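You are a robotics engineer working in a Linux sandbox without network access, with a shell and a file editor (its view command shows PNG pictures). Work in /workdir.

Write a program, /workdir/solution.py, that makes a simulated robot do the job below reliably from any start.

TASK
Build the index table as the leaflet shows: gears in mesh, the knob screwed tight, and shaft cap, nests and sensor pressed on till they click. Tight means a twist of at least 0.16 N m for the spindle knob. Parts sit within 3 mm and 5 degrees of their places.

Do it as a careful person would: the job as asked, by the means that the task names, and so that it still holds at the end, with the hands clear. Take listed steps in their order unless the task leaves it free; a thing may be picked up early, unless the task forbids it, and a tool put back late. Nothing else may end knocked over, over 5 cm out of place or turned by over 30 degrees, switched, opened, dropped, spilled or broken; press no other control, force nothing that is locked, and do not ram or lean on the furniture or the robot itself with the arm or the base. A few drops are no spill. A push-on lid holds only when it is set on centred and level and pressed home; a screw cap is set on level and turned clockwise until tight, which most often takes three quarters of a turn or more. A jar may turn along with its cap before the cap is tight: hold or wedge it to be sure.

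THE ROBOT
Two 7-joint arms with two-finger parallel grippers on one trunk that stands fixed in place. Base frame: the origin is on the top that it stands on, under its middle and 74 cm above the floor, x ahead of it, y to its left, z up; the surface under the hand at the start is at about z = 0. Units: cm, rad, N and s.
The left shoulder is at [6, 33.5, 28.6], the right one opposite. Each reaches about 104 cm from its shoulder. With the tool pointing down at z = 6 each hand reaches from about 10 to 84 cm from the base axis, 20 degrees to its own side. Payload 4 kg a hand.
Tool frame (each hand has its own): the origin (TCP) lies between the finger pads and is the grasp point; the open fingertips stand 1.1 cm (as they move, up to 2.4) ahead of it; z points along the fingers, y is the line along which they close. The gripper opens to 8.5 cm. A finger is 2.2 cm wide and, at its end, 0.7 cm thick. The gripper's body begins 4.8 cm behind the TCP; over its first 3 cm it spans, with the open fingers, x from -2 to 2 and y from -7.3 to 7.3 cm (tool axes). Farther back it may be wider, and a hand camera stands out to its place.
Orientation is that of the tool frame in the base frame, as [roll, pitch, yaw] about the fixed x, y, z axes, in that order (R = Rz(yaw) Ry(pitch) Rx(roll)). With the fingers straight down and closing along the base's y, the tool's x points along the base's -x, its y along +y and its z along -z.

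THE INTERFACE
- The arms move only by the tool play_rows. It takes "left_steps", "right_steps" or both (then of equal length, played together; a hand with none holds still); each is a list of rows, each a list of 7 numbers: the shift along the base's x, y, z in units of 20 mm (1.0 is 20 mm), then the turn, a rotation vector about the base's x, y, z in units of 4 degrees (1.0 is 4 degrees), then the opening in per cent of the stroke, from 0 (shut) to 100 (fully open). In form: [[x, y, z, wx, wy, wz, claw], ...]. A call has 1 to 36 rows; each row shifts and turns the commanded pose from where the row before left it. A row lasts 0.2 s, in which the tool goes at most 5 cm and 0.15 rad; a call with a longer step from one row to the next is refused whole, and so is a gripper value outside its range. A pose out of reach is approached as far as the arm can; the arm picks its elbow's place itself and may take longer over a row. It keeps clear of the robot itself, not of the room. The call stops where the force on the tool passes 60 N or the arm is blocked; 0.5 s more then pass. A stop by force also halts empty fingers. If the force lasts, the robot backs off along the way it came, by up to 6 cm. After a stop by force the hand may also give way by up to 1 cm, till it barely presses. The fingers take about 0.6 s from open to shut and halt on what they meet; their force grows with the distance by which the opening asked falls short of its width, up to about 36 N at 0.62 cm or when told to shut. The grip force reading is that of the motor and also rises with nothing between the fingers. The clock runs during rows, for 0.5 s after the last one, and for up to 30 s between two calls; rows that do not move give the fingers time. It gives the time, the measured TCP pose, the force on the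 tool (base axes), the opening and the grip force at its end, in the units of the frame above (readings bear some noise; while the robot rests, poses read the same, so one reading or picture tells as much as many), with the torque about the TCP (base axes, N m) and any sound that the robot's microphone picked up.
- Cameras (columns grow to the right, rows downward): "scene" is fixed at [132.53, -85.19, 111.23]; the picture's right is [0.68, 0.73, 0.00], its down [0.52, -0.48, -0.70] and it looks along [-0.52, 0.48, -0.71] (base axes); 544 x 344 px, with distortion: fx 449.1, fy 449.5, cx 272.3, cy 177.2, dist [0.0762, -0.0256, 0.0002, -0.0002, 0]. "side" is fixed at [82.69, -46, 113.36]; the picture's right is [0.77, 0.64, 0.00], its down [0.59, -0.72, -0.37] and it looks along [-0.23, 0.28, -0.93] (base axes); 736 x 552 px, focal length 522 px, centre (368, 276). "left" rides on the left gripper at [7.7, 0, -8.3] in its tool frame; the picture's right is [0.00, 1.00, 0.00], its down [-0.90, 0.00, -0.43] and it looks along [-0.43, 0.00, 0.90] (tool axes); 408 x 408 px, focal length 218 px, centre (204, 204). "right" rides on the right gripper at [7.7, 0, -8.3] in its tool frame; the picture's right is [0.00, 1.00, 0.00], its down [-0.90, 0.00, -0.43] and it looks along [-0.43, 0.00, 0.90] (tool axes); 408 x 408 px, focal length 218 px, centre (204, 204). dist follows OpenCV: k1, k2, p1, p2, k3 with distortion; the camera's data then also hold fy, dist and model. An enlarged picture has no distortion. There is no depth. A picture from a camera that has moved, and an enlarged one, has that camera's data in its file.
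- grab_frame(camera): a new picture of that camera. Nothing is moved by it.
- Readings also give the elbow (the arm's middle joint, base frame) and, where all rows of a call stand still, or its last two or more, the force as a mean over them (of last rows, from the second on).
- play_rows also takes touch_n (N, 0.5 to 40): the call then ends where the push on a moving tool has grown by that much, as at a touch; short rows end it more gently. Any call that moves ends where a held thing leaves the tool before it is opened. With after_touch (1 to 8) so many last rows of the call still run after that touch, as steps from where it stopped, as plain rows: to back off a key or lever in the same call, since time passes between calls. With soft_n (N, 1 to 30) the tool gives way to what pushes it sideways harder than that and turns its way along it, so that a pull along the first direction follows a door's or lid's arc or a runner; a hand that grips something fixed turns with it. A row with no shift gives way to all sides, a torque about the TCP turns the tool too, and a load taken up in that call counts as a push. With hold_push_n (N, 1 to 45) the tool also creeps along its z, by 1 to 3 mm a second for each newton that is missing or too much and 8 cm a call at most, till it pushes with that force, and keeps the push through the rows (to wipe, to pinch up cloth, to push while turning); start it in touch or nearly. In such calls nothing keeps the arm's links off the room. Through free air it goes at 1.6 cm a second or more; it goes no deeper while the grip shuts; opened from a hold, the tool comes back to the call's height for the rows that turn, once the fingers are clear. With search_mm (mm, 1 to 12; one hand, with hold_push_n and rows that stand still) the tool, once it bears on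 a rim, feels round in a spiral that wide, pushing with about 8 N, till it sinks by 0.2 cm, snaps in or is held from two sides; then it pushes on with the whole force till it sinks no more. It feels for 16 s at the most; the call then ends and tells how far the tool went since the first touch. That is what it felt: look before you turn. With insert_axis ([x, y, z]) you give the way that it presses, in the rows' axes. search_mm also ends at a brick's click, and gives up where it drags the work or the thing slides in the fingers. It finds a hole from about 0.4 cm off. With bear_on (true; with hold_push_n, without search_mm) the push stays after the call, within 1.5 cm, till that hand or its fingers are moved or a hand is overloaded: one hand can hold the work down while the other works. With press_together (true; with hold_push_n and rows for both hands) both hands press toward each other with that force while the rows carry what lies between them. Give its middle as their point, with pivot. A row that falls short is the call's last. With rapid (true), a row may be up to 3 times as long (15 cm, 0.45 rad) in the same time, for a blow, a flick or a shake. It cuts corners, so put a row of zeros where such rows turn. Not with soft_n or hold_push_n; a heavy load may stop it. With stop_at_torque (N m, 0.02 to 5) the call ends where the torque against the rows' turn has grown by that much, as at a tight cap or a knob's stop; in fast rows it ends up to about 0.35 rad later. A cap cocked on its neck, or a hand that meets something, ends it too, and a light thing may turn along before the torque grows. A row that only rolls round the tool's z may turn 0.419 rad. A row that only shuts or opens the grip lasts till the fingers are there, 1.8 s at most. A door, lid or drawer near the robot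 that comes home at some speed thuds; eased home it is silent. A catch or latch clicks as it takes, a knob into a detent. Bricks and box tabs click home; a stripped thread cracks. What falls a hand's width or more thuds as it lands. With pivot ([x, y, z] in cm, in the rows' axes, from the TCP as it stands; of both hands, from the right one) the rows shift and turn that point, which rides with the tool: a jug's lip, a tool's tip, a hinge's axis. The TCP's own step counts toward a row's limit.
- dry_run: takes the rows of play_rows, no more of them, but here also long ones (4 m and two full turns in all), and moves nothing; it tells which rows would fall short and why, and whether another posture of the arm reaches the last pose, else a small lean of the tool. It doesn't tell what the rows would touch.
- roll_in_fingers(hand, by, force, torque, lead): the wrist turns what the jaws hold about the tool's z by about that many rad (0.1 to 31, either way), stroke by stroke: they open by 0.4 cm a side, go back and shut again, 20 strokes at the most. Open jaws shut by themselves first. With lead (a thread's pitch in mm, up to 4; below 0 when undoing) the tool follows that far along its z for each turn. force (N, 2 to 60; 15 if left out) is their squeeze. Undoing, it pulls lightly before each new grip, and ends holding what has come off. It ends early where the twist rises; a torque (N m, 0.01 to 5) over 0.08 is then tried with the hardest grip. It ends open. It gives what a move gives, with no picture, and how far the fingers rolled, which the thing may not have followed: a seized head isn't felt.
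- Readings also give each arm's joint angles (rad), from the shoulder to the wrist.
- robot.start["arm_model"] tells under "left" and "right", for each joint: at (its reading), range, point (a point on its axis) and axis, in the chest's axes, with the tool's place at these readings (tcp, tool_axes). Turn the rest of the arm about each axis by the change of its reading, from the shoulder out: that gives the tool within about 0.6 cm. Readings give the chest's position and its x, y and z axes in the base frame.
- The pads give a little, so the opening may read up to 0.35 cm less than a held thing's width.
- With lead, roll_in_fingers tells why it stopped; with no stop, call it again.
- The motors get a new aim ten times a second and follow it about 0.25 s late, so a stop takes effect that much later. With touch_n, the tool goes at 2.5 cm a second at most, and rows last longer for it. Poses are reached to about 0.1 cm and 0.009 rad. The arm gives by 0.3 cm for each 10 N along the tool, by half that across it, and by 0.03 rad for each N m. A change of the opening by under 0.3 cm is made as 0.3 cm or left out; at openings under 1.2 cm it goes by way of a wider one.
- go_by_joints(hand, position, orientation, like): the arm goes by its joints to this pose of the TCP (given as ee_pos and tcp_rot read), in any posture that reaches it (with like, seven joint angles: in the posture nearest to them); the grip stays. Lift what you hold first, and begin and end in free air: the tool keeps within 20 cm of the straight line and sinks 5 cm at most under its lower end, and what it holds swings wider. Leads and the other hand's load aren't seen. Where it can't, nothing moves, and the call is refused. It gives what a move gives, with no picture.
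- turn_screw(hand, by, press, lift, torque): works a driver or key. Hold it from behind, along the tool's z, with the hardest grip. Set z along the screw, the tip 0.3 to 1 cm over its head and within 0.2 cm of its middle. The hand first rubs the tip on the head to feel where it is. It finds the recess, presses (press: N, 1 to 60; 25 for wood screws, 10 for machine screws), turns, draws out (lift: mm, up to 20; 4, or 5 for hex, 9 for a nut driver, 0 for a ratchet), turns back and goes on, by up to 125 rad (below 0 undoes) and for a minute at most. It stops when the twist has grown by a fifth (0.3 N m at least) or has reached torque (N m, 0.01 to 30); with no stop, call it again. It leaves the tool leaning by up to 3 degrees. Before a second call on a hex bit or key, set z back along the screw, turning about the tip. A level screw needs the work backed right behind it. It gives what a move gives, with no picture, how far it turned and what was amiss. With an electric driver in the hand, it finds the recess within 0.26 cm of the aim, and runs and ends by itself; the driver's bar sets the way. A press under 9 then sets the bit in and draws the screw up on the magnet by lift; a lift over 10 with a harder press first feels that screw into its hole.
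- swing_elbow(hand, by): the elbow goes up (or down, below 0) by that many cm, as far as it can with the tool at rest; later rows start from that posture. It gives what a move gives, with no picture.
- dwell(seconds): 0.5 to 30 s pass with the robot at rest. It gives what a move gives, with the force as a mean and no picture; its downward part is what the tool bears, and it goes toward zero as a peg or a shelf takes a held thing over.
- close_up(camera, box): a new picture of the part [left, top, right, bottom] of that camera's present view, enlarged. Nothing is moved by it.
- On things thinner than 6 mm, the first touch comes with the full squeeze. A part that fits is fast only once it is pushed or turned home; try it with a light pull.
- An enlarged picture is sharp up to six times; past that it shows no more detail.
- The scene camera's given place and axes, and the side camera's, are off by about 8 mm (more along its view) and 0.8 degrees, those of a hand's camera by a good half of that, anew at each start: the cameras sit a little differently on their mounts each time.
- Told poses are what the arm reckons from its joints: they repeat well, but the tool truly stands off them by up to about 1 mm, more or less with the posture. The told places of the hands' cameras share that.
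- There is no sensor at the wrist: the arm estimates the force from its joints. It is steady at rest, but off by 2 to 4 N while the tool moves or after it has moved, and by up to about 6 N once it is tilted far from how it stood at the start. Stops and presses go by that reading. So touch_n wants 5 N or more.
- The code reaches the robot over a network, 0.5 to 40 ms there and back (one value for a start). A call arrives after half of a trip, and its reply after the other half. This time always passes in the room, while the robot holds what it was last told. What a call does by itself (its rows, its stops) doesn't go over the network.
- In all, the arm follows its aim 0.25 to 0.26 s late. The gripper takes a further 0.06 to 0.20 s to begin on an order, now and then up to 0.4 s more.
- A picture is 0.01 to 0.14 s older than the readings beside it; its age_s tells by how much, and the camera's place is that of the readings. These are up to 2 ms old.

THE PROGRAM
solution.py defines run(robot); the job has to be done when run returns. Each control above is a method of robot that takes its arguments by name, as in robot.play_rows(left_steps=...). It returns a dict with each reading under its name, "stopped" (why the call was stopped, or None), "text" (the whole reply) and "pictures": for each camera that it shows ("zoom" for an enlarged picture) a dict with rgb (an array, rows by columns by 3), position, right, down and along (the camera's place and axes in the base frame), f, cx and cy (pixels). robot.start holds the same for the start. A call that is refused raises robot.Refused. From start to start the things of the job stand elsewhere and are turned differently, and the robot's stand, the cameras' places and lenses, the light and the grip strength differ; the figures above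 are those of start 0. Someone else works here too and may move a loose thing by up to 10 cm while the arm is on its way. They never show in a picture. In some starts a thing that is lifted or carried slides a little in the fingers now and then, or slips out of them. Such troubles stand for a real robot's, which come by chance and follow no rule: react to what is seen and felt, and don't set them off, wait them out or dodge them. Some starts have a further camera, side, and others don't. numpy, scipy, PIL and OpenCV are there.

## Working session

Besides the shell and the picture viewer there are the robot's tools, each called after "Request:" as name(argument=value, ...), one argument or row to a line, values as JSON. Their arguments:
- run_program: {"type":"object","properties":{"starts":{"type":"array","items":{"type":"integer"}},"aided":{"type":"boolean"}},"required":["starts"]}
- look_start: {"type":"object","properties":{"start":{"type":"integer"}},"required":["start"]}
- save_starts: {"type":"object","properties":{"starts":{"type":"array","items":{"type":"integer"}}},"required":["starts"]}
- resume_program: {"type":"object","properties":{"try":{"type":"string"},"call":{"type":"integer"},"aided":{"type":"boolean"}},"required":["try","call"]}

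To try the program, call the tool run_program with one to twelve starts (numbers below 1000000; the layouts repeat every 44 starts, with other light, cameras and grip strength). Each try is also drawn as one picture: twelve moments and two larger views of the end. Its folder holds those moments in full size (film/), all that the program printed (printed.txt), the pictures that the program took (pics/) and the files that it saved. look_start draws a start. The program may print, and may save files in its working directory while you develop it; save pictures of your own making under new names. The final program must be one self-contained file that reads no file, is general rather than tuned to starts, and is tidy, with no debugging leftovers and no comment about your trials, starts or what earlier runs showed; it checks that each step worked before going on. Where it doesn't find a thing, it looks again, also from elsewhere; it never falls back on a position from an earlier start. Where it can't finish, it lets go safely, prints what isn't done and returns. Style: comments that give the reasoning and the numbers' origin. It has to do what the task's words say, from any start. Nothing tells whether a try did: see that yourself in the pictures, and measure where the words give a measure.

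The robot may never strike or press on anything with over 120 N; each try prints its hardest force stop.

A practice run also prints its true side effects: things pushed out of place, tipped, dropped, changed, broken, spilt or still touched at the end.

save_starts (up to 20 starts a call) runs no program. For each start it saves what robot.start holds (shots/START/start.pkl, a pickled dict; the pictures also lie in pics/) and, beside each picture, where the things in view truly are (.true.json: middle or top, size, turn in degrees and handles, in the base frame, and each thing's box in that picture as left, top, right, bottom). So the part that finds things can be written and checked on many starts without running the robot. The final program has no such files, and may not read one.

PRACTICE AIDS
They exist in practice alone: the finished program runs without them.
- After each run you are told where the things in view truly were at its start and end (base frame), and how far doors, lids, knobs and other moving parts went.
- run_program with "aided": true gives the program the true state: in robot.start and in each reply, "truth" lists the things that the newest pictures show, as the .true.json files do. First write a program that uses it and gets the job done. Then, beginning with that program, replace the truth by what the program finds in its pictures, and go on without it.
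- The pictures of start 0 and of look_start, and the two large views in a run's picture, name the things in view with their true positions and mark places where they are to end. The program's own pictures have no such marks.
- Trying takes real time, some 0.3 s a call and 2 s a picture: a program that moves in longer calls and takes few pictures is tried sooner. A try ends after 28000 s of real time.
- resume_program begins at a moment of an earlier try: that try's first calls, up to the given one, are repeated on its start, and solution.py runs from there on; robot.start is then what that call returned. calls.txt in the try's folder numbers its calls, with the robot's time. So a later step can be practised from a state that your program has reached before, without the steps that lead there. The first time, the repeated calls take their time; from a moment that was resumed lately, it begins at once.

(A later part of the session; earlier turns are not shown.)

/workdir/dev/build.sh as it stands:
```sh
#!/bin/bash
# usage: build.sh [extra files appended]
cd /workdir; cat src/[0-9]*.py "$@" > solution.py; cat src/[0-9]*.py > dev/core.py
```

Request:
run_program(
  starts=[1,33],
  aided=true,
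)

```text
start 1: the program ran to its end; ended at 135 s after 51 calls; force stops 0; side effects: none; picture: runs/021_start1/film.png
truly, at the start (base frame, cm): bearing middle [14.1, 20.9, 0.5], turned 117.0 degrees; large gear middle [45.4, -15.5, 2.6], turned -131.0 degrees; small gear middle [34.0, 4.1, 0.7], turned -132.0 degrees; index disc middle [39.0, 46.3, 1.2], turned -98.0 degrees; collar middle [46.3, -2.2, 0.5], turned 142.0 degrees; shaft cap middle [24.3, -20.3, 0.7], turned 30.0 degrees; spindle knob middle [9.5, 14.4, 1.0], turned -27.0 degrees; position sensor middle [27.3, -26.7, 2.3], turned 132.0 degrees; workpiece nest middle [17.8, 36.5, 0.9], turned 179.0 degrees; workpiece nest middle [10.6, 55.4, 0.9], turned -9.0 degrees; workpiece nest middle [43.6, 67.8, 0.9], turned 59.0 degrees; workpiece nest middle [19.3, 61.2, 0.9], turned 72.0 degrees; leaflet middle [61.6, 21.1, 13.3], turned -90.0 degrees
truly, at the end (base frame, cm): bearing middle [14.1, 20.9, 0.5], turned 117.0 degrees; large gear middle [45.4, -15.5, 2.6], turned -131.0 degrees; small gear middle [34.0, 4.1, 0.7], turned -132.0 degrees; index disc middle [39.0, 46.3, 1.2], turned -98.0 degrees; collar middle [46.3, -2.2, 0.5], turned 142.0 degrees; shaft cap middle [24.3, -20.3, 0.7], turned 30.0 degrees; spindle knob middle [9.5, 14.4, 1.0], turned -27.0 degrees; position sensor middle [27.3, -26.7, 2.3], turned 132.0 degrees; workpiece nest middle [17.8, 36.5, 0.9], turned 179.0 degrees; workpiece nest middle [10.6, 55.4, 0.9], turned -9.0 degrees; workpiece nest middle [43.6, 67.8, 0.9], turned 59.0 degrees; workpiece nest middle [19.3, 61.2, 0.9], turned 72.0 degrees; leaflet middle [61.6, 21.1, 13.3], turned -90.0 degrees
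The index table is built.
real 168 cpu 58 rss 325

start 33: the program ran to its end; ended at 136 s after 51 calls; force stops 0; side effects: none; picture: runs/021_start33/film.png
truly, at the start (base frame, cm): bearing middle [3.5, -70.1, 0.5], turned -55.0 degrees; large gear middle [9.1, -57.4, 2.6], turned 88.0 degrees; small gear middle [22.4, -66.5, 0.7], turned 53.0 degrees; index disc middle [27.0, -1.2, 1.2], turned 90.0 degrees; collar middle [28.9, -38.8, 0.5], turned -47.0 degrees; shaft cap middle [25.4, -47.6, 0.7], turned -147.0 degrees; spindle knob middle [33.9, -65.0, 1.0], turned -6.0 degrees; position sensor middle [40.2, -49.4, 2.3], turned -121.0 degrees; workpiece nest middle [7.4, -19.7, 0.9], turned 85.0 degrees; workpiece nest middle [6.1, 10.6, 0.9], turned -165.0 degrees; workpiece nest middle [34.3, 12.5, 0.9], turned -86.0 degrees; workpiece nest middle [1.6, -11.0, 0.9], turned 96.0 degrees; leaflet middle [50.0, -25.0, 13.3], turned -92.0 degrees
truly, at the end (base frame, cm): bearing middle [3.5, -70.1, 0.5], turned -55.0 degrees; large gear middle [9.1, -57.4, 2.6], turned 88.0 degrees; small gear middle [22.4, -66.5, 0.7], turned 53.0 degrees; index disc middle [27.0, -1.2, 1.2], turned 90.0 degrees; collar middle [28.9, -38.8, 0.5], turned -47.0 degrees; shaft cap middle [25.4, -47.6, 0.7], turned -147.0 degrees; spindle knob middle [33.9, -65.0, 1.0], turned -6.0 degrees; position sensor middle [40.2, -49.4, 2.3], turned -121.0 degrees; workpiece nest middle [7.4, -19.7, 0.9], turned 85.0 degrees; workpiece nest middle [6.1, 10.6, 0.9], turned -165.0 degrees; workpiece nest middle [34.3, 12.5, 0.9], turned -86.0 degrees; workpiece nest middle [1.6, -11.0, 0.9], turned 96.0 degrees; leaflet middle [50.0, -25.0, 13.3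], turned -92.0 degrees
The index table is built.
real 168 cpu 59 rss 324
```

```bash
cd /workdir; cat runs/021_start*/dev.txt | cut -c1-120; dev/build.sh dev/wrap.py; rm -rf /tmp/src_v5; cp -r src /tmp/src_v5
```

```text
   find_plate #0 1.72
   plate [28. 22.  0.] -90.00000000000001 4
   find_leaflet #0 1.39 [61. 21.  0.] -92
   find_plate #8 1.97
   plate [28. 22.  0.] -90.00000000000001 8
   find_leaflet #8 2.85 [60. 21.  0.] -88
   find_plate #16 2.00
   plate [28. 22.  0.] -90.00000000000001 12
   find_leaflet #16 4.33 [60. 21.  0.] -88
   find_plate #24 2.05
   plate [28. 22.  0.] -90.00000000000001 16
   find_leaflet #24 5.78 [60. 21.  0.] -88
calibrated [array([29.09, 21.88, -0.01]), array([28.95, 21.89, -0.  ])]
   find_plate #0 1.57
   plate [ 25. -23.   0.] -90.00000000000001 4
   find_leaflet #0 1.77 [ 50. -25.   0.] -92
   find_plate #8 1.92
   plate [ 25. -23.   0.] -90.00000000000001 8
   find_leaflet #8 3.51 [ 50. -25.   0.] -92
   find_plate #16 2.04
   plate [ 24. -22.   0.] -90.00000000000001 12
   find_leaflet #16 5.30 [ 50. -25.   0.] -92
   #17 t=44.8 play_rows {} left hand out of reach, approached as far as the arm can: row 1 (row 1: joint 6 at its end (1
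   find_plate #24 2.12
   plate [ 24. -23.   0.] -90.00000000000001 16
   find_leaflet #24 7.07 [ 50. -25.   0.] -92
calibrated [array([ 24.09, -22.97,  -0.01]), array([ 23.96, -22.98,  -0.03])]
```

Request:
run_program(
  starts=[141,142,143,144,145,146,147,148,149,150,151,152],
)

```text
start 141: the program ran to its end; ended at 776 s after 335 calls; force stops 0; side effects: none; picture: runs/022_start141/film.png
truly, at the start (base frame, cm): bearing middle [44.3, 18.3, 0.5], turned 3.0 degrees; large gear middle [37.5, -19.4, 2.6], turned -143.0 degrees; small gear middle [14.4, -0.9, 0.7], turned -163.0 degrees; index disc middle [38.0, 44.1, 1.2], turned -81.0 degrees; collar middle [16.8, -13.6, 0.5], turned 112.0 degrees; shaft cap middle [10.2, -21.9, 0.7], turned 142.0 degrees; spindle knob middle [41.5, 3.5, 1.0], turned -23.0 degrees; position sensor middle [32.7, -38.0, 2.3], turned -118.0 degrees; workpiece nest middle [30.1, 60.1, 0.9], turned 72.0 degrees; workpiece nest middle [43.7, 29.5, 0.9], turned -93.0 degrees; workpiece nest middle [15.7, 29.4, 0.9], turned -3.0 degrees; workpiece nest middle [19.1, 36.3, 0.9], turned -150.0 degrees; leaflet middle [60.1, 15.6, 13.3], turned -91.0 degrees
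truly, at the end (base frame, cm): bearing middle [29.0, 16.9, 3.5], turned -79.0 degrees; large gear middle [29.0, 17.0, 6.6], turned -88.0 degrees; small gear middle [29.0, 9.6, 4.5], turned 106.0 degrees; index disc middle [29.0, 17.0, 8.2], turned 180.0 degrees; collar middle [29.0, 17.0, 9.8], turned 148.0 degrees; shaft cap middle [29.0, 9.7, 6.0], turned 36.0 degrees; spindle knob middle [29.0, 17.0, 11.5], turned 9.0 degrees; position sensor middle [23.0, 24.5, 5.9], turned 21.0 degrees; workpiece nest middle [23.7, 17.0, 8.7], turned -19.0 degrees; workpiece nest middle [29.0, 22.3, 8.7], turned -138.0 degrees; workpiece nest middle [34.3, 17.0, 8.7], turned 177.0 degrees; workpiece nest middle [29.0, 11.7, 8.7], turned 152.0 degrees
The index table is built.
real 1054 cpu 55 rss 216

start 142: the program ran to its end; ended at 870 s after 379 calls; force stops 0; side effects: none; picture: runs/022_start142/film.png
truly, at the start (base frame, cm): bearing middle [67.0, -26.4, 0.5], turned 107.0 degrees; large gear middle [88.5, -4.0, 2.6], turned -141.0 degrees; small gear middle [73.9, -8.4, 0.7], turned -163.0 degrees; index disc middle [21.4, 2.6, 1.2], turned -179.0 degrees; collar middle [52.1, -24.8, 0.5], turned -81.0 degrees; shaft cap middle [84.7, -18.7, 0.7], turned -127.0 degrees; spindle knob middle [38.0, 9.5, 1.0], turned -52.0 degrees; position sensor middle [80.3, 7.8, 2.3], turned -29.0 degrees; workpiece nest middle [53.3, 8.2, 0.9], turned 123.0 degrees; workpiece nest middle [7.2, -13.0, 0.9], turned 98.0 degrees; workpiece nest middle [16.7, -21.9, 0.9], turned 43.0 degrees; workpiece nest middle [25.0, -13.2, 0.9], turned 82.0 degrees; leaflet middle [57.8, 25.8, 13.3], turned -5.0 degrees
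truly, at the end (base frame, cm): bearing middle [53.1, -6.0, 3.5], turned 142.0 degrees; large gear middle [53.0, -6.0, 6.6], turned -87.0 degrees; small gear middle [60.3, -6.1, 4.5], turned 165.0 degrees; index disc middle [53.0, -6.0, 8.2], turned 90.0 degrees; collar middle [53.0, -6.0, 9.8], turned -96.0 degrees; shaft cap middle [60.3, -6.0, 6.0], turned -112.0 degrees; spindle knob middle [53.0, -6.0, 11.5], turned 91.0 degrees; position sensor middle [45.5, -12.0, 5.9], turned -40.0 degrees; workpiece nest middle [47.7, -6.0, 8.7], turned 122.0 degrees; workpiece nest middle [58.3, -6.0, 8.7], turned 129.0 degrees; workpiece nest middle [53.0, -0.7, 8.7], turned 29.0 degrees; workpiece nest middle [53.0, -11.3, 8.7], turned -19.0 degrees; leaflet middle [57.8, 25.8, 13.3], turned -5.0 degrees
The index table is built.
real 1334 cpu 63 rss 217

start 143: the program ran to its end; ended at 760 s after 332 calls; force stops 0; side effects: none; picture: runs/022_start143/film.png
truly, at the start (base frame, cm): bearing middle [79.1, -27.4, 0.5], turned 120.0 degrees; large gear middle [68.6, 2.6, 2.6], turned 35.0 degrees; small gear middle [82.2, -2.7, 0.7], turned -42.0 degrees; index disc middle [21.8, 3.4, 1.2], turned -93.0 degrees; collar middle [80.2, -10.4, 0.5], turned -130.0 degrees; shaft cap middle [48.8, -20.3, 0.7], turned -110.0 degrees; spindle knob middle [57.6, -21.1, 1.0], turned -58.0 degrees; position sensor middle [93.4, -5.0, 2.3], turned -121.0 degrees; workpiece nest middle [40.3, -21.8, 0.9], turned 37.0 degrees; workpiece nest middle [33.6, -19.7, 0.9], turned 89.0 degrees; workpiece nest middle [11.7, 18.0, 0.9], turned 111.0 degrees; workpiece nest middle [10.5, -13.0, 0.9], turned -15.0 degrees; leaflet middle [44.7, 25.0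, 13.3], turned 1.0 degrees
truly, at the end (base frame, cm): bearing middle [43.0, -6.0, 3.5], turned 167.0 degrees; large gear middle [43.0, -6.0, 6.6], turned 0.0 degrees; small gear middle [50.4, -6.0, 4.5], turned -78.0 degrees; index disc middle [43.0, -6.1, 8.2], turned -90.0 degrees; collar middle [43.0, -6.0, 9.8], turned -148.0 degrees; shaft cap middle [50.3, -6.0, 6.0], turned -134.0 degrees; spindle knob middle [43.0, -6.0, 11.5], turned -66.0 degrees; position sensor middle [35.5, -12.0, 5.9], turned -143.0 degrees; workpiece nest middle [43.0, -11.4, 8.7], turned 127.0 degrees; workpiece nest middle [48.3, -6.1, 8.7], turned 37.0 degrees; workpiece nest middle [37.7, -6.1, 8.7], turned 142.0 degrees; workpiece nest middle [43.0, -0.8, 8.7], turned 16.0 degrees; leaflet middle [44.7, 25.0, 13.3], turned 1.0 degrees
The index table is built.
real 1106 cpu 54 rss 216

start 144: the program ran to its end; ended at 1019 s after 496 calls; force stops 0; side effects: none; picture: runs/022_start144/film.png
truly, at the start (base frame, cm): bearing middle [42.0, 36.3, 0.5], turned 96.0 degrees; large gear middle [49.1, -12.0, 2.6], turned 74.0 degrees; small gear middle [14.3, -9.1, 0.7], turned 75.0 degrees; index disc middle [36.4, 52.9, 1.2], turned -87.0 degrees; collar middle [24.8, -21.2, 0.5], turned -143.0 degrees; shaft cap middle [37.2, 4.3, 0.7], turned -143.0 degrees; spindle knob middle [30.2, 7.2, 1.0], turned -40.0 degrees; position sensor middle [23.4, -14.0, 2.3], turned 110.0 degrees; workpiece nest middle [7.6, 41.9, 0.9], turned 134.0 degrees; workpiece nest middle [15.6, 68.2, 0.9], turned 121.0 degrees; workpiece nest middle [16.0, 50.8, 0.9], turned 97.0 degrees; workpiece nest middle [25.4, 66.2, 0.9], turned 81.0 degrees; leaflet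 middle [60.4, 25.3, 13.3], turned -90.0 degrees
truly, at the end (base frame, cm): large gear middle [29.0, 26.9, 6.6], turned 86.0 degrees; small gear middle [29.0, 19.7, 4.5], turned 21.0 degrees; index disc middle [29.1, 26.9, 8.2], turned -94.0 degrees; collar middle [29.0, 27.0, 9.8], turned -93.0 degrees; shaft cap middle [29.0, 19.7, 6.0], turned -128.0 degrees; spindle knob middle [29.0, 27.0, 11.5], turned 24.0 degrees; position sensor middle [23.4, -14.0, 2.3], turned 110.0 degrees; workpiece nest middle [34.9, 62.2, 2.0], turned 84.0 degrees; workpiece nest middle [29.4, 32.2, 8.7], turned 19.0 degrees; workpiece nest middle [23.8, 27.3, 8.7], turned -18.0 degrees; workpiece nest middle [34.4, 26.6, 8.7], turned 2.0 degrees
Not done: fitting the nest, fitting the position sensor.
real 1399 cpu 98 rss 216

start 145: the program ran to its end; ended at 940 s after 397 calls; force stops 0; side effects: none; picture: runs/022_start145/film.png
truly, at the start (base frame, cm): bearing middle [8.6, 20.3, 0.5], turned -49.0 degrees; large gear middle [37.6, -19.2, 2.6], turned -48.0 degrees; small gear middle [8.9, -0.8, 0.7], turned -12.0 degrees; index disc middle [33.2, 45.6, 1.2], turned -11.0 degrees; collar middle [38.6, 21.6, 0.5], turned -168.0 degrees; shaft cap middle [10.9, -20.6, 0.7], turned 72.0 degrees; spindle knob middle [40.3, 6.8, 1.0], turned 122.0 degrees; position sensor middle [11.3, 11.8, 2.3], turned 141.0 degrees; workpiece nest middle [20.0, 42.7, 0.9], turned 22.0 degrees; workpiece nest middle [38.3, 31.2, 0.9], turned 3.0 degrees; workpiece nest middle [24.7, 62.2, 0.9], turned -80.0 degrees; workpiece nest middle [0.4, 48.4, 0.9], turned 150.0 degrees; leaflet middle [55.1, 12.7, 13.3], turned -90.0 degrees
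truly, at the end (base frame, cm): bearing middle [24.0, 22.0, 3.5], turned 65.0 degrees; large gear middle [24.1, 22.0, 6.6], turned -2.0 degrees; small gear middle [24.0, 14.6, 4.5], turned -134.0 degrees; index disc middle [24.0, 22.0, 8.2], turned -91.0 degrees; collar middle [24.0, 22.0, 9.8], turned -145.0 degrees; shaft cap middle [24.0, 14.7, 6.0], turned 13.0 degrees; spindle knob middle [24.0, 22.0, 11.5], turned -124.0 degrees; position sensor middle [18.0, 29.5, 5.9], turned -77.0 degrees; workpiece nest middle [24.1, 27.3, 8.7], turned 22.0 degrees; workpiece nest middle [29.3, 21.9, 8.7], turned -20.0 degrees; workpiece nest middle [24.0, 16.7, 8.7], turned 166.0 degrees; workpiece nest middle [18.7, 22.1, 8.7], turned 150.0 degrees
The index table is built.
real 1287 cpu 61 rss 216

start 146: the program ran to its end; ended at 1081 s after 514 calls; force stops 0; side effects: none; picture: runs/022_start146/film.png
truly, at the start (base frame, cm): bearing middle [17.8, 2.7, 0.5], turned 15.0 degrees; large gear middle [26.0, -12.2, 2.6], turned -59.0 degrees; small gear middle [8.5, 5.7, 0.7], turned 162.0 degrees; index disc middle [35.4, 44.5, 1.2], turned 145.0 degrees; collar middle [31.3, 0.1, 0.5], turned 154.0 degrees; shaft cap middle [9.8, -8.3, 0.7], turned 7.0 degrees; spindle knob middle [42.7, 6.6, 1.0], turned -68.0 degrees; position sensor middle [10.9, -23.3, 2.3], turned -6.0 degrees; workpiece nest middle [13.9, 40.4, 0.9], turned -149.0 degrees; workpiece nest middle [10.9, 62.2, 0.9], turned 65.0 degrees; workpiece nest middle [15.4, 47.8, 0.9], turned -156.0 degrees; workpiece nest middle [18.9, 62.3, 0.9], turned -74.0 degrees; leaflet middle [59.3, 17.4, 13.3], turned -91.0 degrees
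truly, at the end (base frame, cm): bearing middle [29.0, 22.0, 3.5], turned 7.0 degrees; large gear middle [29.0, 22.0, 6.6], turned -3.0 degrees; small gear middle [29.0, 14.6, 4.5], turned -179.0 degrees; index disc middle [29.0, 22.0, 8.2], turned 90.0 degrees; collar middle [29.0, 22.0, 9.8], turned -170.0 degrees; shaft cap middle [29.0, 14.7, 6.0], turned 29.0 degrees; spindle knob middle [29.0, 22.0, 11.5], turned -29.0 degrees; position sensor middle [23.0, 29.5, 5.9], turned 102.0 degrees; workpiece nest middle [34.3, 22.0, 8.7], turned 111.0 degrees; workpiece nest middle [23.7, 22.0, 8.7], turned -92.0 degrees; workpiece nest middle [29.0, 16.7, 8.7], turned 89.0 degrees; workpiece nest middle [29.0, 27.3, 8.7], turned -172.0 degrees
The index table is built.
real 1458 cpu 96 rss 216

start 147: the program ran to its end; ended at 884 s after 383 calls; force stops 0; side effects: none; picture: runs/022_start147/film.png
truly, at the start (base frame, cm): bearing middle [73.5, -23.1, 0.5], turned -72.0 degrees; large gear middle [94.2, -14.8, 2.6], turned -85.0 degrees; small gear middle [74.4, 0.1, 0.7], turned -62.0 degrees; index disc middle [29.4, -3.4, 1.2], turned 178.0 degrees; collar middle [49.2, 4.3, 0.5], turned -97.0 degrees; shaft cap middle [76.8, -6.7, 0.7], turned -130.0 degrees; spindle knob middle [51.7, -20.6, 1.0], turned -76.0 degrees; position sensor middle [67.2, 2.9, 2.3], turned 152.0 degrees; workpiece nest middle [40.9, -26.2, 0.9], turned -76.0 degrees; workpiece nest middle [39.2, 9.5, 0.9], turned -42.0 degrees; workpiece nest middle [11.3, -5.6, 0.9], turned 146.0 degrees; workpiece nest middle [28.8, -23.8, 0.9], turned -146.0 degrees; leaflet middle [56.3, 24.6, 13.3], turned -2.0 degrees
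truly, at the end (base frame, cm): bearing middle [53.0, -6.0, 3.5], turned -44.0 degrees; large gear middle [53.0, -6.0, 6.6], turned -87.0 degrees; small gear middle [60.3, -6.0, 4.5], turned -65.0 degrees; index disc middle [53.0, -6.0, 8.2], turned 90.0 degrees; collar middle [53.0, -6.0, 9.8], turned 165.0 degrees; shaft cap middle [60.3, -6.0, 6.0], turned -121.0 degrees; spindle knob middle [53.0, -6.0, 11.5], turned -97.0 degrees; position sensor middle [45.5, -12.0, 5.9], turned 159.0 degrees; workpiece nest middle [58.3, -6.0, 8.7], turned -82.0 degrees; workpiece nest middle [47.7, -6.0, 8.7], turned -36.0 degrees; workpiece nest middle [53.0, -11.3, 8.7], turned 143.0 degrees; workpiece nest middle [53.0, -0.7, 8.7], turned -143.0 degrees; leaflet middle [56.3, 24.6, 13.3], turned -2.0 degrees
The index table is built.
real 1225 cpu 62 rss 216

start 148: the program ran to its end; ended at 909 s after 399 calls; force stops 0; side effects: none; picture: runs/022_start148/film.png
truly, at the start (base frame, cm): bearing middle [4.8, 21.4, 0.5], turned 17.0 degrees; large gear middle [15.1, -8.4, 2.6], turned -58.0 degrees; small gear middle [15.3, 26.7, 0.7], turned 117.0 degrees; index disc middle [67.3, 40.7, 1.2], turned -19.0 degrees; collar middle [52.1, 17.4, 0.5], turned -134.0 degrees; shaft cap middle [27.8, 9.6, 0.7], turned 96.0 degrees; spindle knob middle [23.1, 4.4, 1.0], turned -106.0 degrees; position sensor middle [34.5, 7.3, 2.3], turned 179.0 degrees; workpiece nest middle [25.8, 40.7, 0.9], turned 140.0 degrees; workpiece nest middle [37.9, 48.6, 0.9], turned -14.0 degrees; workpiece nest middle [43.1, 42.1, 0.9], turned -60.0 degrees; workpiece nest middle [48.5, 52.2, 0.9], turned -154.0 degrees; leaflet middle [53.3, -3.6, 13.3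], turned -133.0 degrees
truly, at the end (base frame, cm): bearing middle [36.1, 23.3, 3.5], turned -130.0 degrees; large gear middle [36.1, 23.4, 6.6], turned 46.0 degrees; small gear middle [30.8, 18.1, 4.5], turned -92.0 degrees; index disc middle [36.1, 23.4, 8.2], turned -46.0 degrees; collar middle [36.1, 23.3, 9.8], turned -138.0 degrees; shaft cap middle [30.9, 18.2, 6.0], turned 89.0 degrees; spindle knob middle [36.1, 23.3, 11.5], turned -58.0 degrees; position sensor middle [37.1, 32.9, 5.9], turned -16.0 degrees; workpiece nest middle [39.9, 27.1, 8.7], turned 162.0 degrees; workpiece nest middle [39.7, 19.6, 8.7], turned -68.0 degrees; workpiece nest middle [32.3, 19.7, 8.7], turned -64.0 degrees; workpiece nest middle [32.4, 27.2, 8.7], turned 167.0 degrees
The index table is built.
real 1220 cpu 74 rss 216

start 149: the program ran to its end; ended at 899 s after 373 calls; force stops 0; side effects: none; picture: runs/022_start149/film.png
truly, at the start (base frame, cm): bearing middle [22.5, -5.6, 0.5], turned -61.0 degrees; large gear middle [13.6, -19.0, 2.6], turned -30.0 degrees; small gear middle [30.2, -2.6, 0.7], turned -165.0 degrees; index disc middle [48.7, 24.3, 1.2], turned 87.0 degrees; collar middle [8.5, -6.8, 0.5], turned -45.0 degrees; shaft cap middle [13.1, 30.4, 0.7], turned -152.0 degrees; spindle knob middle [24.4, 30.5, 1.0], turned 28.0 degrees; position sensor middle [16.8, -0.4, 2.3], turned 136.0 degrees; workpiece nest middle [42.2, 7.6, 0.9], turned -138.0 degrees; workpiece nest middle [41.1, 43.7, 0.9], turned 92.0 degrees; workpiece nest middle [30.2, 33.9, 0.9], turned 6.0 degrees; workpiece nest middle [43.4, 52.9, 0.9], turned -73.0 degrees; leaflet middle [46.8, -12.2, 13.3], turned -135.0 degrees
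truly, at the end (base frame, cm): bearing middle [29.0, 16.2, 3.5], turned -11.0 degrees; large gear middle [29.0, 16.3, 6.6], turned -43.0 degrees; small gear middle [23.8, 11.1, 4.5], turned 162.0 degrees; index disc middle [29.0, 16.3, 8.2], turned 45.0 degrees; collar middle [29.0, 16.2, 9.8], turned -25.0 degrees; shaft cap middle [23.8, 11.1, 6.0], turned -76.0 degrees; spindle knob middle [29.0, 16.3, 11.5], turned 115.0 degrees; position sensor middle [30.1, 25.8, 5.9], turned 158.0 degrees; workpiece nest middle [32.8, 20.0, 8.7], turned -176.0 degrees; workpiece nest middle [25.3, 12.6, 8.7], turned -21.0 degrees; workpiece nest middle [32.8, 12.5, 8.7], turned -55.0 degrees; workpiece nest middle [25.3, 20.1, 8.7], turned -116.0 degrees
The index table is built.
real 1291 cpu 83 rss 218

start 150: the program ran to its end; ended at 761 s after 329 calls; force stops 0; side effects: none; picture: runs/022_start150/film.png
truly, at the start (base frame, cm): bearing middle [17.3, -26.3, 0.5], turned -65.0 degrees; large gear middle [59.7, -34.9, 2.6], turned 76.0 degrees; small gear middle [50.9, -48.6, 0.7], turned 30.0 degrees; index disc middle [17.9, 13.1, 1.2], turned -65.0 degrees; collar middle [41.5, -12.4, 0.5], turned -143.0 degrees; shaft cap middle [42.4, -44.1, 0.7], turned -60.0 degrees; spindle knob middle [33.9, -45.7, 1.0], turned 11.0 degrees; position sensor middle [49.5, -28.5, 2.3], turned -131.0 degrees; workpiece nest middle [34.1, 0.2, 0.9], turned 152.0 degrees; workpiece nest middle [6.9, -9.5, 0.9], turned 109.0 degrees; workpiece nest middle [9.8, -23.0, 0.9], turned 160.0 degrees; workpiece nest middle [21.4, -6.9, 0.9], turned -87.0 degrees; leaflet middle [59.6, -5.7, 13.3], turned -44.0 degrees
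truly, at the end (base frame, cm): bearing middle [33.2, -20.5, 3.5], turned 132.0 degrees; large gear middle [33.2, -20.5, 6.6], turned 135.0 degrees; small gear middle [38.5, -25.7, 4.5], turned 5.0 degrees; index disc middle [33.2, -20.5, 8.2], turned -136.0 degrees; collar middle [33.2, -20.5, 9.8], turned -149.0 degrees; shaft cap middle [38.4, -25.7, 6.0], turned -30.0 degrees; spindle knob middle [33.2, -20.5, 11.5], turned 59.0 degrees; position sensor middle [23.7, -19.4, 5.9], turned 49.0 degrees; workpiece nest middle [29.4, -24.3, 8.7], turned 99.0 degrees; workpiece nest middle [36.9, -16.8, 8.7], turned 111.0 degrees; workpiece nest middle [29.4, -16.8, 8.7], turned 9.0 degrees; workpiece nest middle [36.9, -24.3, 8.7], turned 159.0 degrees; leaflet middle [59.6, -5.7, 13.3], turned -44.0 degrees
The index table is built.
real 1104 cpu 52 rss 216

start 151: the program ran to its end; ended at 769 s after 332 calls; force stops 0; side effects: none; picture: runs/022_start151/film.png
truly, at the start (base frame, cm): bearing middle [41.5, -38.1, 0.5], turned 0.0 degrees; large gear middle [61.2, -36.8, 2.6], turned 170.0 degrees; small gear middle [60.6, -53.0, 0.7], turned 38.0 degrees; index disc middle [20.9, 3.7, 1.2], turned 148.0 degrees; collar middle [38.7, -44.4, 0.5], turned 167.0 degrees; shaft cap middle [22.7, -23.9, 0.7], turned -69.0 degrees; spindle knob middle [25.8, -52.1, 1.0], turned 30.0 degrees; position sensor middle [48.0, -45.4, 2.3], turned 152.0 degrees; workpiece nest middle [11.4, -8.5, 0.9], turned -33.0 degrees; workpiece nest middle [10.6, 13.9, 0.9], turned 112.0 degrees; workpiece nest middle [7.7, -19.2, 0.9], turned -34.0 degrees; workpiece nest middle [19.3, -33.9, 0.9], turned 56.0 degrees; leaflet middle [58.6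, -5.5, 13.3], turned -47.0 degrees
truly, at the end (base frame, cm): bearing middle [33.3, -20.5, 3.5], turned 97.0 degrees; large gear middle [33.3, -20.5, 6.6], turned -134.0 degrees; small gear middle [38.4, -25.7, 4.5], turned 6.0 degrees; index disc middle [33.3, -20.6, 8.2], turned 136.0 degrees; collar middle [33.2, -20.5, 9.8], turned -148.0 degrees; shaft cap middle [38.4, -25.7, 6.0], turned 7.0 degrees; spindle knob middle [33.2, -20.5, 11.5], turned 98.0 degrees; position sensor middle [23.7, -19.4, 5.9], turned -36.0 degrees; workpiece nest middle [37.1, -24.3, 8.7], turned -9.0 degrees; workpiece nest middle [29.6, -24.4, 8.7], turned 76.0 degrees; workpiece nest middle [29.4, -16.9, 8.7], turned -123.0 degrees; workpiece nest middle [36.9, -16.8, 8.7], turned -39.0 degrees; leaflet middle [58.6, -5.5, 13.3], turned -47.0 degrees
The index table is built.
real 1139 cpu 57 rss 216

start 152: the program ran to its end; ended at 701 s after 280 calls; force stops 0; side effects: none; picture: runs/022_start152/film.png
truly, at the start (base frame, cm): bearing middle [44.7, 13.8, 0.5], turned 128.0 degrees; large gear middle [13.4, -13.8, 2.6], turned 169.0 degrees; small gear middle [-0.5, -9.6, 0.7], turned -131.0 degrees; index disc middle [55.8, 35.0, 1.2], turned -121.0 degrees; collar middle [29.0, 7.2, 0.5], turned -64.0 degrees; shaft cap middle [17.9, 9.2, 0.7], turned -67.0 degrees; spindle knob middle [11.1, 7.4, 1.0], turned 57.0 degrees; position sensor middle [29.4, -1.4, 2.3], turned -121.0 degrees; workpiece nest middle [46.1, 50.8, 0.9], turned 40.0 degrees; workpiece nest middle [32.6, 39.9, 0.9], turned 169.0 degrees; workpiece nest middle [59.6, 50.2, 0.9], turned -163.0 degrees; workpiece nest middle [73.4, 40.9, 0.9], turned -28.0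 degrees; leaflet middle [54.0, -0.3, 13.3], turned -128.0 degrees
truly, at the end (base frame, cm): bearing middle [36.0, 23.3, 3.5], turned 102.0 degrees; large gear middle [36.1, 23.3, 6.6], turned -137.0 degrees; small gear middle [30.8, 18.2, 4.5], turned 23.0 degrees; index disc middle [36.1, 23.2, 8.2], turned -137.0 degrees; collar middle [36.1, 23.3, 9.8], turned 43.0 degrees; shaft cap middle [30.9, 18.2, 6.0], turned -67.0 degrees; spindle knob middle [36.1, 23.3, 11.5], turned 40.0 degrees; position sensor middle [37.1, 32.9, 5.9], turned 14.0 degrees; workpiece nest middle [32.2, 19.6, 8.7], turned 21.0 degrees; workpiece nest middle [32.4, 27.1, 8.7], turned -178.0 degrees; workpiece nest middle [39.7, 19.4, 8.7], turned 157.0 degrees; workpiece nest middle [39.9, 26.9, 8.7], turned -29.0 degrees
The index table is built.
real 1023 cpu 56 rss 216
```

```bash
cd /workdir && OMP_NUM_THREADS=1 python dev/sum.py runs/022_* | cut -c1-220 | head -150
```

```text
== 022_start141 The index table is built. | real 1054 cpu 55 rss 216 | 
  [] find_plate #0 1.62
  [] find_leaflet #0 1.63 [60. 15. 0.] -90
  [large gear t 116.6] TROUBLE the large gear has to be taken another way
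  [large gear t 122.8] match_seated #85 [-0.07 -0.05 -0.25] fit 0.85
  [index disc t 255.0] match_seated #154 [ 0.04 -0.03 -0.22] fit 0.77
  table 0.1(0.79) 0.1(0.86) 0.1(0.81) -0.1(0.88) 0.0(0.88) -0.1(0.84) 0.3(0.83) 1.0(0.97) 2.3(0.88) 3.3(0.85) 3.2(0.73) 3.2(0.75) -0.0(0.87)
== 022_start142 The index table is built. | real 1334 cpu 63 rss 217 | 
  [] find_plate #0 1.62
  [] find_leaflet #0 1.69 [58.08 24.84 0. ] -2
  [large gear t 119.3] TROUBLE the fingers didn't get the large gear
  [large gear t 134.6] #84 t=156.3 play_rows heard: thud | stopped in row 6 (left hand): the held thing left the tool; the commanded pose is now the measured one
  [large gear t 134.6] TROUBLE the left hand was stopped on its way up
  [index disc t 317.0] #193 t=358.0 play_rows the right tool went since the first touch: [0.07, -0.02, -0.22]
  [index disc t 317.0] hold #197 right [-0.04 0. -0.1 ] [-0.11 0.41 2.81] gap 4.12
  [index disc t 317.0] #200 t=382.8 play_rows the right tool went since the first touch: [-0.01, -0.11, -2.01] | stopped in row 3 (right hand): it sank and bears again, or is held from two sid
  [nest t 621.0] #256 t=670.0 play_rows the right tool went since the first touch: [0.21, -0.02, -0.44]
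  table 0.0(0.90) 0.0(0.90) 32.7(0.91) 31.1(0.81) 31.1(0.94) 31.0(0.84) 33.6(0.80) 32.1(0.86) 32.0(0.89) 33.6(0.88) 33.6(0.86) 33.6(0.84) 16.1(0.71) -0.1(0.74)
== 022_start143 The index table is built. | real 1106 cpu 54 rss 216 | 
  [] find_plate #0 1.77
  [] find_leaflet #0 1.64 [44. 25. 0.] -2
  [index disc t 264.2] match_seated #165 [-0.02 0.08 -0.22] fit 0.84
  [collar t 317.8] #190 t=348.1 play_rows the right tool went since the first touch: [-0.09, -0.09, 0.02] | stopped in row 3 (right hand): it sank and bears again, or is held from two side
  table -0.2(0.88) -0.2(0.82) -0.1(0.96) 0.1(0.81) -0.0(0.81) 0.1(0.80) 0.9(0.83) 1.9(0.75) 0.7(0.88) 0.0(0.88) 0.0(0.88) -0.0(0.84)
== 022_start144 Not done: fitting the nest, fitting the position sensor. | real 1399 cpu 98 rss 216 | 
  [] find_plate #0 1.86
  [] find_leaflet #0 1.39 [60. 25. 0.] -90
  [large gear t 147.4] match_seated #92 [-0.08 -0.03 -0.22] fit 0.81
  [small gear t 178.1] TROUBLE the fingers didn't get the small gear
  [index disc t 267.3] TROUBLE the index disc can't be set on as it is held
  [nest t 603.4] #240 t=617.1 play_rows stopped in row 5 (left hand): the held thing left the tool; the commanded pose is now the measured one
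  [nest t 603.4] TROUBLE the left hand was stopped on its way up
  [nest t 647.5] #277 t=688.3 play_rows the right tool went since the first touch: [-0.04, -0.11, -0.57] | stopped in row 3 (right hand): it sank and bears again, or is held from two sid
  [nest t 773.3] #333 t=797.7 go_by_joints heard: thud | stopped (left hand): the held thing left the tool; the commanded pose is now the measured one
  [nest t 773.3] TROUBLE the left arm was stopped on its way: stopped (left hand): the held thing left the tool; the commanded pose is now the measured one
  [nest t 799.9] REFUSED go_by_joints it found no way there; nothing moved
  [nest t 832.6] TROUBLE the nest isn't where it was
  [nest t 843.7] search_top #364 [28.98 27.01 4.9 ] []
  [nest t 843.7] search_top #365 [28.98 27.01 7.9 ] []
  [nest t 843.7] search_top #366 [28.98 25.52 3. ] []
  [nest t 843.7] search_top #369 [28.98 27.01 4.9 ] []
  [nest t 843.7] search_top #370 [28.98 27.01 7.9 ] []
  [nest t 843.7] search_top #371 [28.98 25.52 3. ] []
  [nest t 843.7] search_top #374 [28.98 27.01 7.9 ] []
  [nest t 843.7] search_top #378 [28.98 27.01 4.9 ] []
  [nest t 843.7] search_top #379 [28.98 27.01 7.9 ] []
  [nest t 843.7] search_top #380 [28.98 25.52 3. ] []
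  [nest t 843.7] search_top #392 [28.98 27.01 4.9 ] []
  [nest t 843.7] search_top #393 [28.98 27.01 7.9 ] []
  [nest t 843.7] search_top #394 [28.98 25.52 3. ] []
  [nest t 843.7] search_top #398 [28.98 27.01 4.9 ] []
  [nest t 843.7] search_top #399 [28.98 27.01 7.9 ] []
  [nest t 843.7] search_top #400 [28.98 25.52 3. ] []
  [nest t 843.7] search_top #404 [28.98 27.01 4.9 ] []
  [nest t 843.7] search_top #405 [28.98 27.01 7.9 ] []
  [nest t 843.7] search_top #406 [28.98 25.52 3. ] []
  [nest t 843.7] search_top #409 [28.98 27.01 4.9 ] []
  [nest t 843.7] search_top #410 [28.98 27.01 7.9 ] []
  [nest t 843.7] search_top #417 [28.98 27.01 4.9 ] []
  [nest t 843.7] search_top #418 [28.98 27.01 7.9 ] []
  [nest t 843.7] search_top #419 [28.98 25.52 3. ] []
  [nest t 843.7] TROUBLE the nest can't be found
  [nest t 913.1] match_seated #423 [ 0.11 -0.13 -0.34] fit 0.00
  [nest t 913.1] match_seated #425 [0.05 0.09 0.07] fit 0.00
  [nest t 913.1] match_seated #427 [-0.14 -0.02 -0.06] fit 0.00
  [nest t 913.1] match_seated #429 [-0.09 -0.13 -0.1 ] fit 0.00
  [nest t 913.1] search_top #431 [28.98 27.01 4.9 ] []
  [nest t 913.1] search_top #432 [28.98 27.01 7.9 ] []
  [nest t 913.1] search_top #434 [28.98 25.52 3. ] []
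  [nest t 913.1] search_top #443 [28.98 27.01 4.9 ] []
  [nest t 913.1] search_top #444 [28.98 27.01 7.9 ] []
  [nest t 913.1] search_top #445 [28.98 25.52 3. ] []
  [nest t 913.1] search_top #450 [28.98 27.01 4.9 ] []
  [nest t 913.1] search_top #451 [28.98 27.01 7.9 ] []
  [nest t 913.1] search_top #452 [28.98 25.52 3. ] []
  [nest t 913.1] search_top #460 [28.98 27.01 4.9 ] []
  [nest t 913.1] search_top #461 [28.98 27.01 7.9 ] []
  [nest t 913.1] search_top #462 [28.98 25.52 3. ] []
  [nest t 913.1] search_top #467 [28.98 27.01 4.9 ] []
  [nest t 913.1] search_top #468 [28.98 27.01 7.9 ] []
  [nest t 913.1] search_top #469 [28.98 25.52 3. ] []
  [nest t 913.1] search_top #472 [28.98 27.01 4.9 ] []
  [nest t 913.1] search_top #473 [28.98 27.01 7.9 ] []
  [nest t 913.1] search_top #474 [28.98 25.52 3. ] []
  [nest t 913.1] search_top #480 [28.98 27.01 4.9 ] []
  [nest t 913.1] search_top #481 [28.98 27.01 7.9 ] []
  [nest t 913.1] search_top #482 [28.98 25.52 3. ] []
  [nest t 913.1] search_top #491 [28.98 27.01 4.9 ] []
  [nest t 913.1] search_top #492 [28.98 27.01 7.9 ] []
  [nest t 913.1] search_top #493 [28.98 25.52 3. ] []
  [nest t 913.1] TROUBLE the nest can't be found
  table 0.1(0.79) 0.1(0.88) 0.1(0.85) 0.0(0.88) 0.2(0.97) 0.2(0.95) 0.3(0.91) 0.0(0.90) -1.5(0.83) -4.0(0.87) -4.0(0.86)
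== 022_start145 The index table is built. | real 1287 cpu 61 rss 216 | 
  [] find_plate #0 1.50
  [] find_leaflet #0 0.81 [54.26 14.09 0. ] -90
  [nest t 720.1] #312 t=761.5 play_rows the right tool went since the first touch: [0.15, -0.19, -0.2]
  table 0.3(0.78) 0.3(0.89) 0.4(0.93) 0.7(0.95) 0.7(0.97) 0.8(0.95) 0.4(0.89) 0.5(0.87) -1.3(0.80) -2.9(0.86) -2.8(0.81) -2.8(0.80) -0.8(0.89)
== 022_start146 The index table is built. | real 1458 cpu 96 rss 216 | 
  [] find_plate #0 1.92
  [] find_leaflet #0 1.68 [58. 18. 0.] -92
  [large gear t 124.4] match_seated #81 [ 0.02 -0.06 -0.23] fit 0.80
  [shaft cap t 210.7] TROUBLE the shaft cap can't be made out in the fingers
  [index disc t 293.6] #163 t=324.3 play_rows the left tool went since the first touch: [-0.15, 0.0, -1.85] | stopped in row 3 (left hand): it sank and bears again, or is held from two sides; 
  [nest t 740.4] #324 t=791.6 play_rows the right tool went since the first touch: [0.03, 0.1, -0.54]
  [sensor t 798.7] #342 t=829.2 go_by_joints stopped (left hand): the held thing left the tool; the commanded pose is now the measured one
  [sensor t 798.7] TROUBLE the left arm was stopped on its way: stopped (left hand): the held thing left the tool; the commanded pose is now the measured one
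  [sensor t 831.3] TROUBLE the position sensor isn't where it was
  [sensor t 850.8] TROUBLE the position sensor isn't where it was
  [sensor t 862.4] TROUBLE the position sensor isn't where it was
  [sensor t 874.4] TROUBLE the position sensor isn't where it was
  [sensor t 886.6] TROUBLE the position sensor isn't where it was
  [sensor t 897.3] TROUBLE the position sensor isn't where it was
  [sensor t 914.1] search_top #425 [29.07 22.09 4.9 ] []
  [sensor t 914.1] search_top #426 [29.07 22.09 7.9 ] []
  [sensor t 914.1] search_top #427 [29.07 20.6 3. ] []
  [sensor t 914.1] TROUBLE the position sensor isn't where it was
  table 0.0(0.80) 0.2(0.72) 0.1(0.86) -8.1(0.91) -7.3(0.94) -7.3(0.97) -7.3(0.95) -8.3(0.88) -9.6(0.89) -9.2(0.83) -6.6(0.81) -6.7(0.74) -6.7(0.73) -0.3(0.87)
== 022_start147 The index table is built. | real 1225 cpu 62 rss 216 | 
  [] find_plate #0 1.63
  [] find_leaflet #0 1.88 [57. 24. 0.] -2
  [large gear t 113.5] #67 t=126.2 play_rows stopped in row 4 (right hand): the held thing left the tool; the commanded pose is now the measured one
  [large gear t 113.5] TROUBLE the right hand was stopped on its way up
  [small gear t 222.8] #126 t=237.6 go_by_joints stopped (left hand): the held thing left the tool; the commanded pose is now the measured one
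  [small gear t 222.8] TROUBLE the left arm was stopped on its way: stopped (left hand): the held thing left the tool; the commanded pose is now the measured one
  [small gear t 239.8] match_seated #131 [ 0.06 -0.14 1.9 ] fit 0.00
  [small gear t 239.8] match_seated #133 [-0.07 -0.13 -0.37] fit 0.00
  [small gear t 239.8] match_seated #135 [0.13 0.05 0.59] fit 0.00
  [small gear t 239.8] match_seated #137 [0.12 0.08 0.49] fit 0.00
  [small gear t 239.8] search_top #139 [29.43 -3.39 0.8 ] []
  [small gear t 239.8] search_top #140 [52.99 -6.02 4.9 ] []
  [small gear t 239.8] search_top #141 [54.48 -6.02 3. ] []
  [index disc t 357.9] hold #203 right [0.01 0.04 0.31] [-0.08 0.01 0.24] gap 4.21
  [index disc t 357.9] #206 t=399.2 play_rows the right tool went since the first touch: [-0.08, 0.03, -0.11]
  [index disc t 357.9] #213 t=426.5 play_rows the right tool went since the first touch: [0.16, 0.05, -0.23]
  [index disc t 357.9] hold #217 right [-0.13 -0.02 -0.07] [-0.2 -3.8 0.87] gap 4.21
  [index disc t 357.9] #220 t=443.4 play_rows the right tool went since the first touch: [-0.03, -0.08, -1.82] | stopped in row 3 (right hand): it sank and bears again, or is held from two sid
  [nest t 709.7] #297 t=742.6 play_rows the left tool went since the first touch: [-0.17, 0.09, -0.38] | stopped in row 3 (left hand): it sank and bears again, or is held from two sides;
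  table 0.0(0.86) 0.0(0.88) 0.0(0.87) 32.8(0.89) 29.1(0.78) 29.0(0.83) 28.9(0.84) 29.3(0.74) 28.5(0.90) 30.4(0.80) 29.8(0.76) 29.8(0.86) 29.8(0.87) 13.6(0.89) -0.1(0.77)
== 022_start148 The index table is built. | real 1220 cpu 74 rss 216 | 
  [] find_plate #0 2.01
  [] find_leaflet #0 1.64 [53.44 -2.57 0. ] -136
  [large gear t 180.5] match_seated #103 [-0. -0.01 -0.22] fit 0.79
  [shaft cap t 300.1] #158 t=340.1 play_rows the right tool went since the first touch: [-0.02, -0.01, -0.1] | heard: snap | stopped in row 3 (right hand): it sank and bears again, or is held
  [index disc t 345.2] match_seated #182 [ 0.06 0.04 -0.2 ] fit 0.83
  [collar t 383.9] #195 t=410.1 play_rows the left tool went since the first touch: [-0.05, -0.08, 0.01] | stopped in row 3 (left hand): it sank and bears again, or is held from two sides;
  [nest t 644.1] #252 t=673.4 play_rows the left tool went since the first touch: [0.01, -0.37, -0.37] | stopped in row 3 (left hand): it sank and bears again, or is held from two sides;
  [nest t 680.0] #273 t=704.9 play_rows the left tool went since the first touch: [-0.06, 0.01, -0.46] | stopped in row 3 (left hand): it sank and bears again, or is held from two sides;
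  [sensor t 831.2] TROUBLE the position sensor isn't where it was
  [sensor t 834.4] TROUBLE the position sensor isn't where it was
  [sensor t 837.2] TROUBLE the position sensor isn't where it was
```

```bash
cd /workdir && ls runs/022_start144 && tail -80 runs/022_start144/dev.txt | cut -c1-240; cat runs/022_start144/printed.txt | tail -20
```

```text
calls.txt
dev.txt
film
film.png
log.pkl
pics
printed.txt
solution.py
  TROUBLE the left arm was stopped on its way: stopped (left hand): the held thing left the tool; the commanded pose is now the measured one
STEP nest t 799.9
  blob #337 grey [14.83 46.31] w 4.3 -> ('nest', array([15.72, 47.01]), np.float64(-0.0), 180)
   REFUSED go_by_joints it found no way there; nothing moved
STEP nest t 832.6
  TROUBLE the nest isn't where it was
STEP nest t 843.7
  blob #360 grey [32.84 62.28] w 4.4 -> None
  blob #363 grey [34.78 62.24] w 3.9 -> None
   search_top #364 [28.98 27.01  4.9 ] []
   search_top #365 [28.98 27.01  7.9 ] []
   search_top #366 [28.98 25.52  3.  ] []
   search_top #369 [28.98 27.01  4.9 ] []
   search_top #370 [28.98 27.01  7.9 ] []
   search_top #371 [28.98 25.52  3.  ] []
   search_top #374 [28.98 27.01  7.9 ] []
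  blob #377 grey [35.1  62.49] w 4.3 -> None
   search_top #378 [28.98 27.01  4.9 ] []
   search_top #379 [28.98 27.01  7.9 ] []
   search_top #380 [28.98 25.52  3.  ] []
  blob #383 blue [ 63.8 -39.7] w 1.8 -> None
  blob #388 grey [34.16 62.82] w 4.3 -> None
  blob #391 grey [34.86 62.55] w 4.5 -> None
   search_top #392 [28.98 27.01  4.9 ] []
   search_top #393 [28.98 27.01  7.9 ] []
   search_top #394 [28.98 25.52  3.  ] []
  blob #397 grey [34.47 62.51] w 4.7 -> None
   search_top #398 [28.98 27.01  4.9 ] []
   search_top #399 [28.98 27.01  7.9 ] []
   search_top #400 [28.98 25.52  3.  ] []
  blob #403 grey [35.07 62.32] w 4.3 -> None
   search_top #404 [28.98 27.01  4.9 ] []
   search_top #405 [28.98 27.01  7.9 ] []
   search_top #406 [28.98 25.52  3.  ] []
   search_top #409 [28.98 27.01  4.9 ] []
   search_top #410 [28.98 27.01  7.9 ] []
  blob #415 grey [70.06 49.1 ] w 2.5 -> None
  blob #416 grey [67.03 48.63] w 1.6 -> None
   search_top #417 [28.98 27.01  4.9 ] []
   search_top #418 [28.98 27.01  7.9 ] []
   search_top #419 [28.98 25.52  3.  ] []
  TROUBLE the nest can't be found
STEP nest t 913.1
   match_table #422 -4.0 fit 0.86
   match_seated #423 [ 0.11 -0.13 -0.34] fit 0.00
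   match_seated #425 [0.05 0.09 0.07] fit 0.00
   match_seated #427 [-0.14 -0.02 -0.06] fit 0.00
   match_seated #429 [-0.09 -0.13 -0.1 ] fit 0.00
   search_top #431 [28.98 27.01  4.9 ] []
   search_top #432 [28.98 27.01  7.9 ] []
   search_top #434 [28.98 25.52  3.  ] []
  blob #437 grey [34.42 62.37] w 3.9 -> None
  blob #441 grey [ 2.56 29.78] w 2.1 -> None
  blob #442 grey [ 0.1  32.92] w 1.7 -> None
   search_top #443 [28.98 27.01  4.9 ] []
   search_top #444 [28.98 27.01  7.9 ] []
   search_top #445 [28.98 25.52  3.  ] []
  blob #449 grey [34.85 62.  ] w 4.0 -> None
   search_top #450 [28.98 27.01  4.9 ] []
   search_top #451 [28.98 27.01  7.9 ] []
   search_top #452 [28.98 25.52  3.  ] []
  blob #455 grey [35.59 62.69] w 4.4 -> None
  blob #459 grey [34.41 62.61] w 4.1 -> None
   search_top #460 [28.98 27.01  4.9 ] []
   search_top #461 [28.98 27.01  7.9 ] []
   search_top #462 [28.98 25.52  3.  ] []
   search_top #467 [28.98 27.01  4.9 ] []
   search_top #468 [28.98 27.01  7.9 ] []
   search_top #469 [28.98 25.52  3.  ] []
   search_top #472 [28.98 27.01  4.9 ] []
   search_top #473 [28.98 27.01  7.9 ] []
   search_top #474 [28.98 25.52  3.  ] []
   search_top #480 [28.98 27.01  4.9 ] []
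   search_top #481 [28.98 27.01  7.9 ] []
   search_top #482 [28.98 25.52  3.  ] []
  blob #488 grey [34.57 62.19] w 4.0 -> None
   search_top #491 [28.98 27.01  4.9 ] []
   search_top #492 [28.98 27.01  7.9 ] []
   search_top #493 [28.98 25.52  3.  ] []
  TROUBLE the nest can't be found
Not done: fitting the nest, fitting the position sensor.
real 1399 cpu 98 rss 216
```

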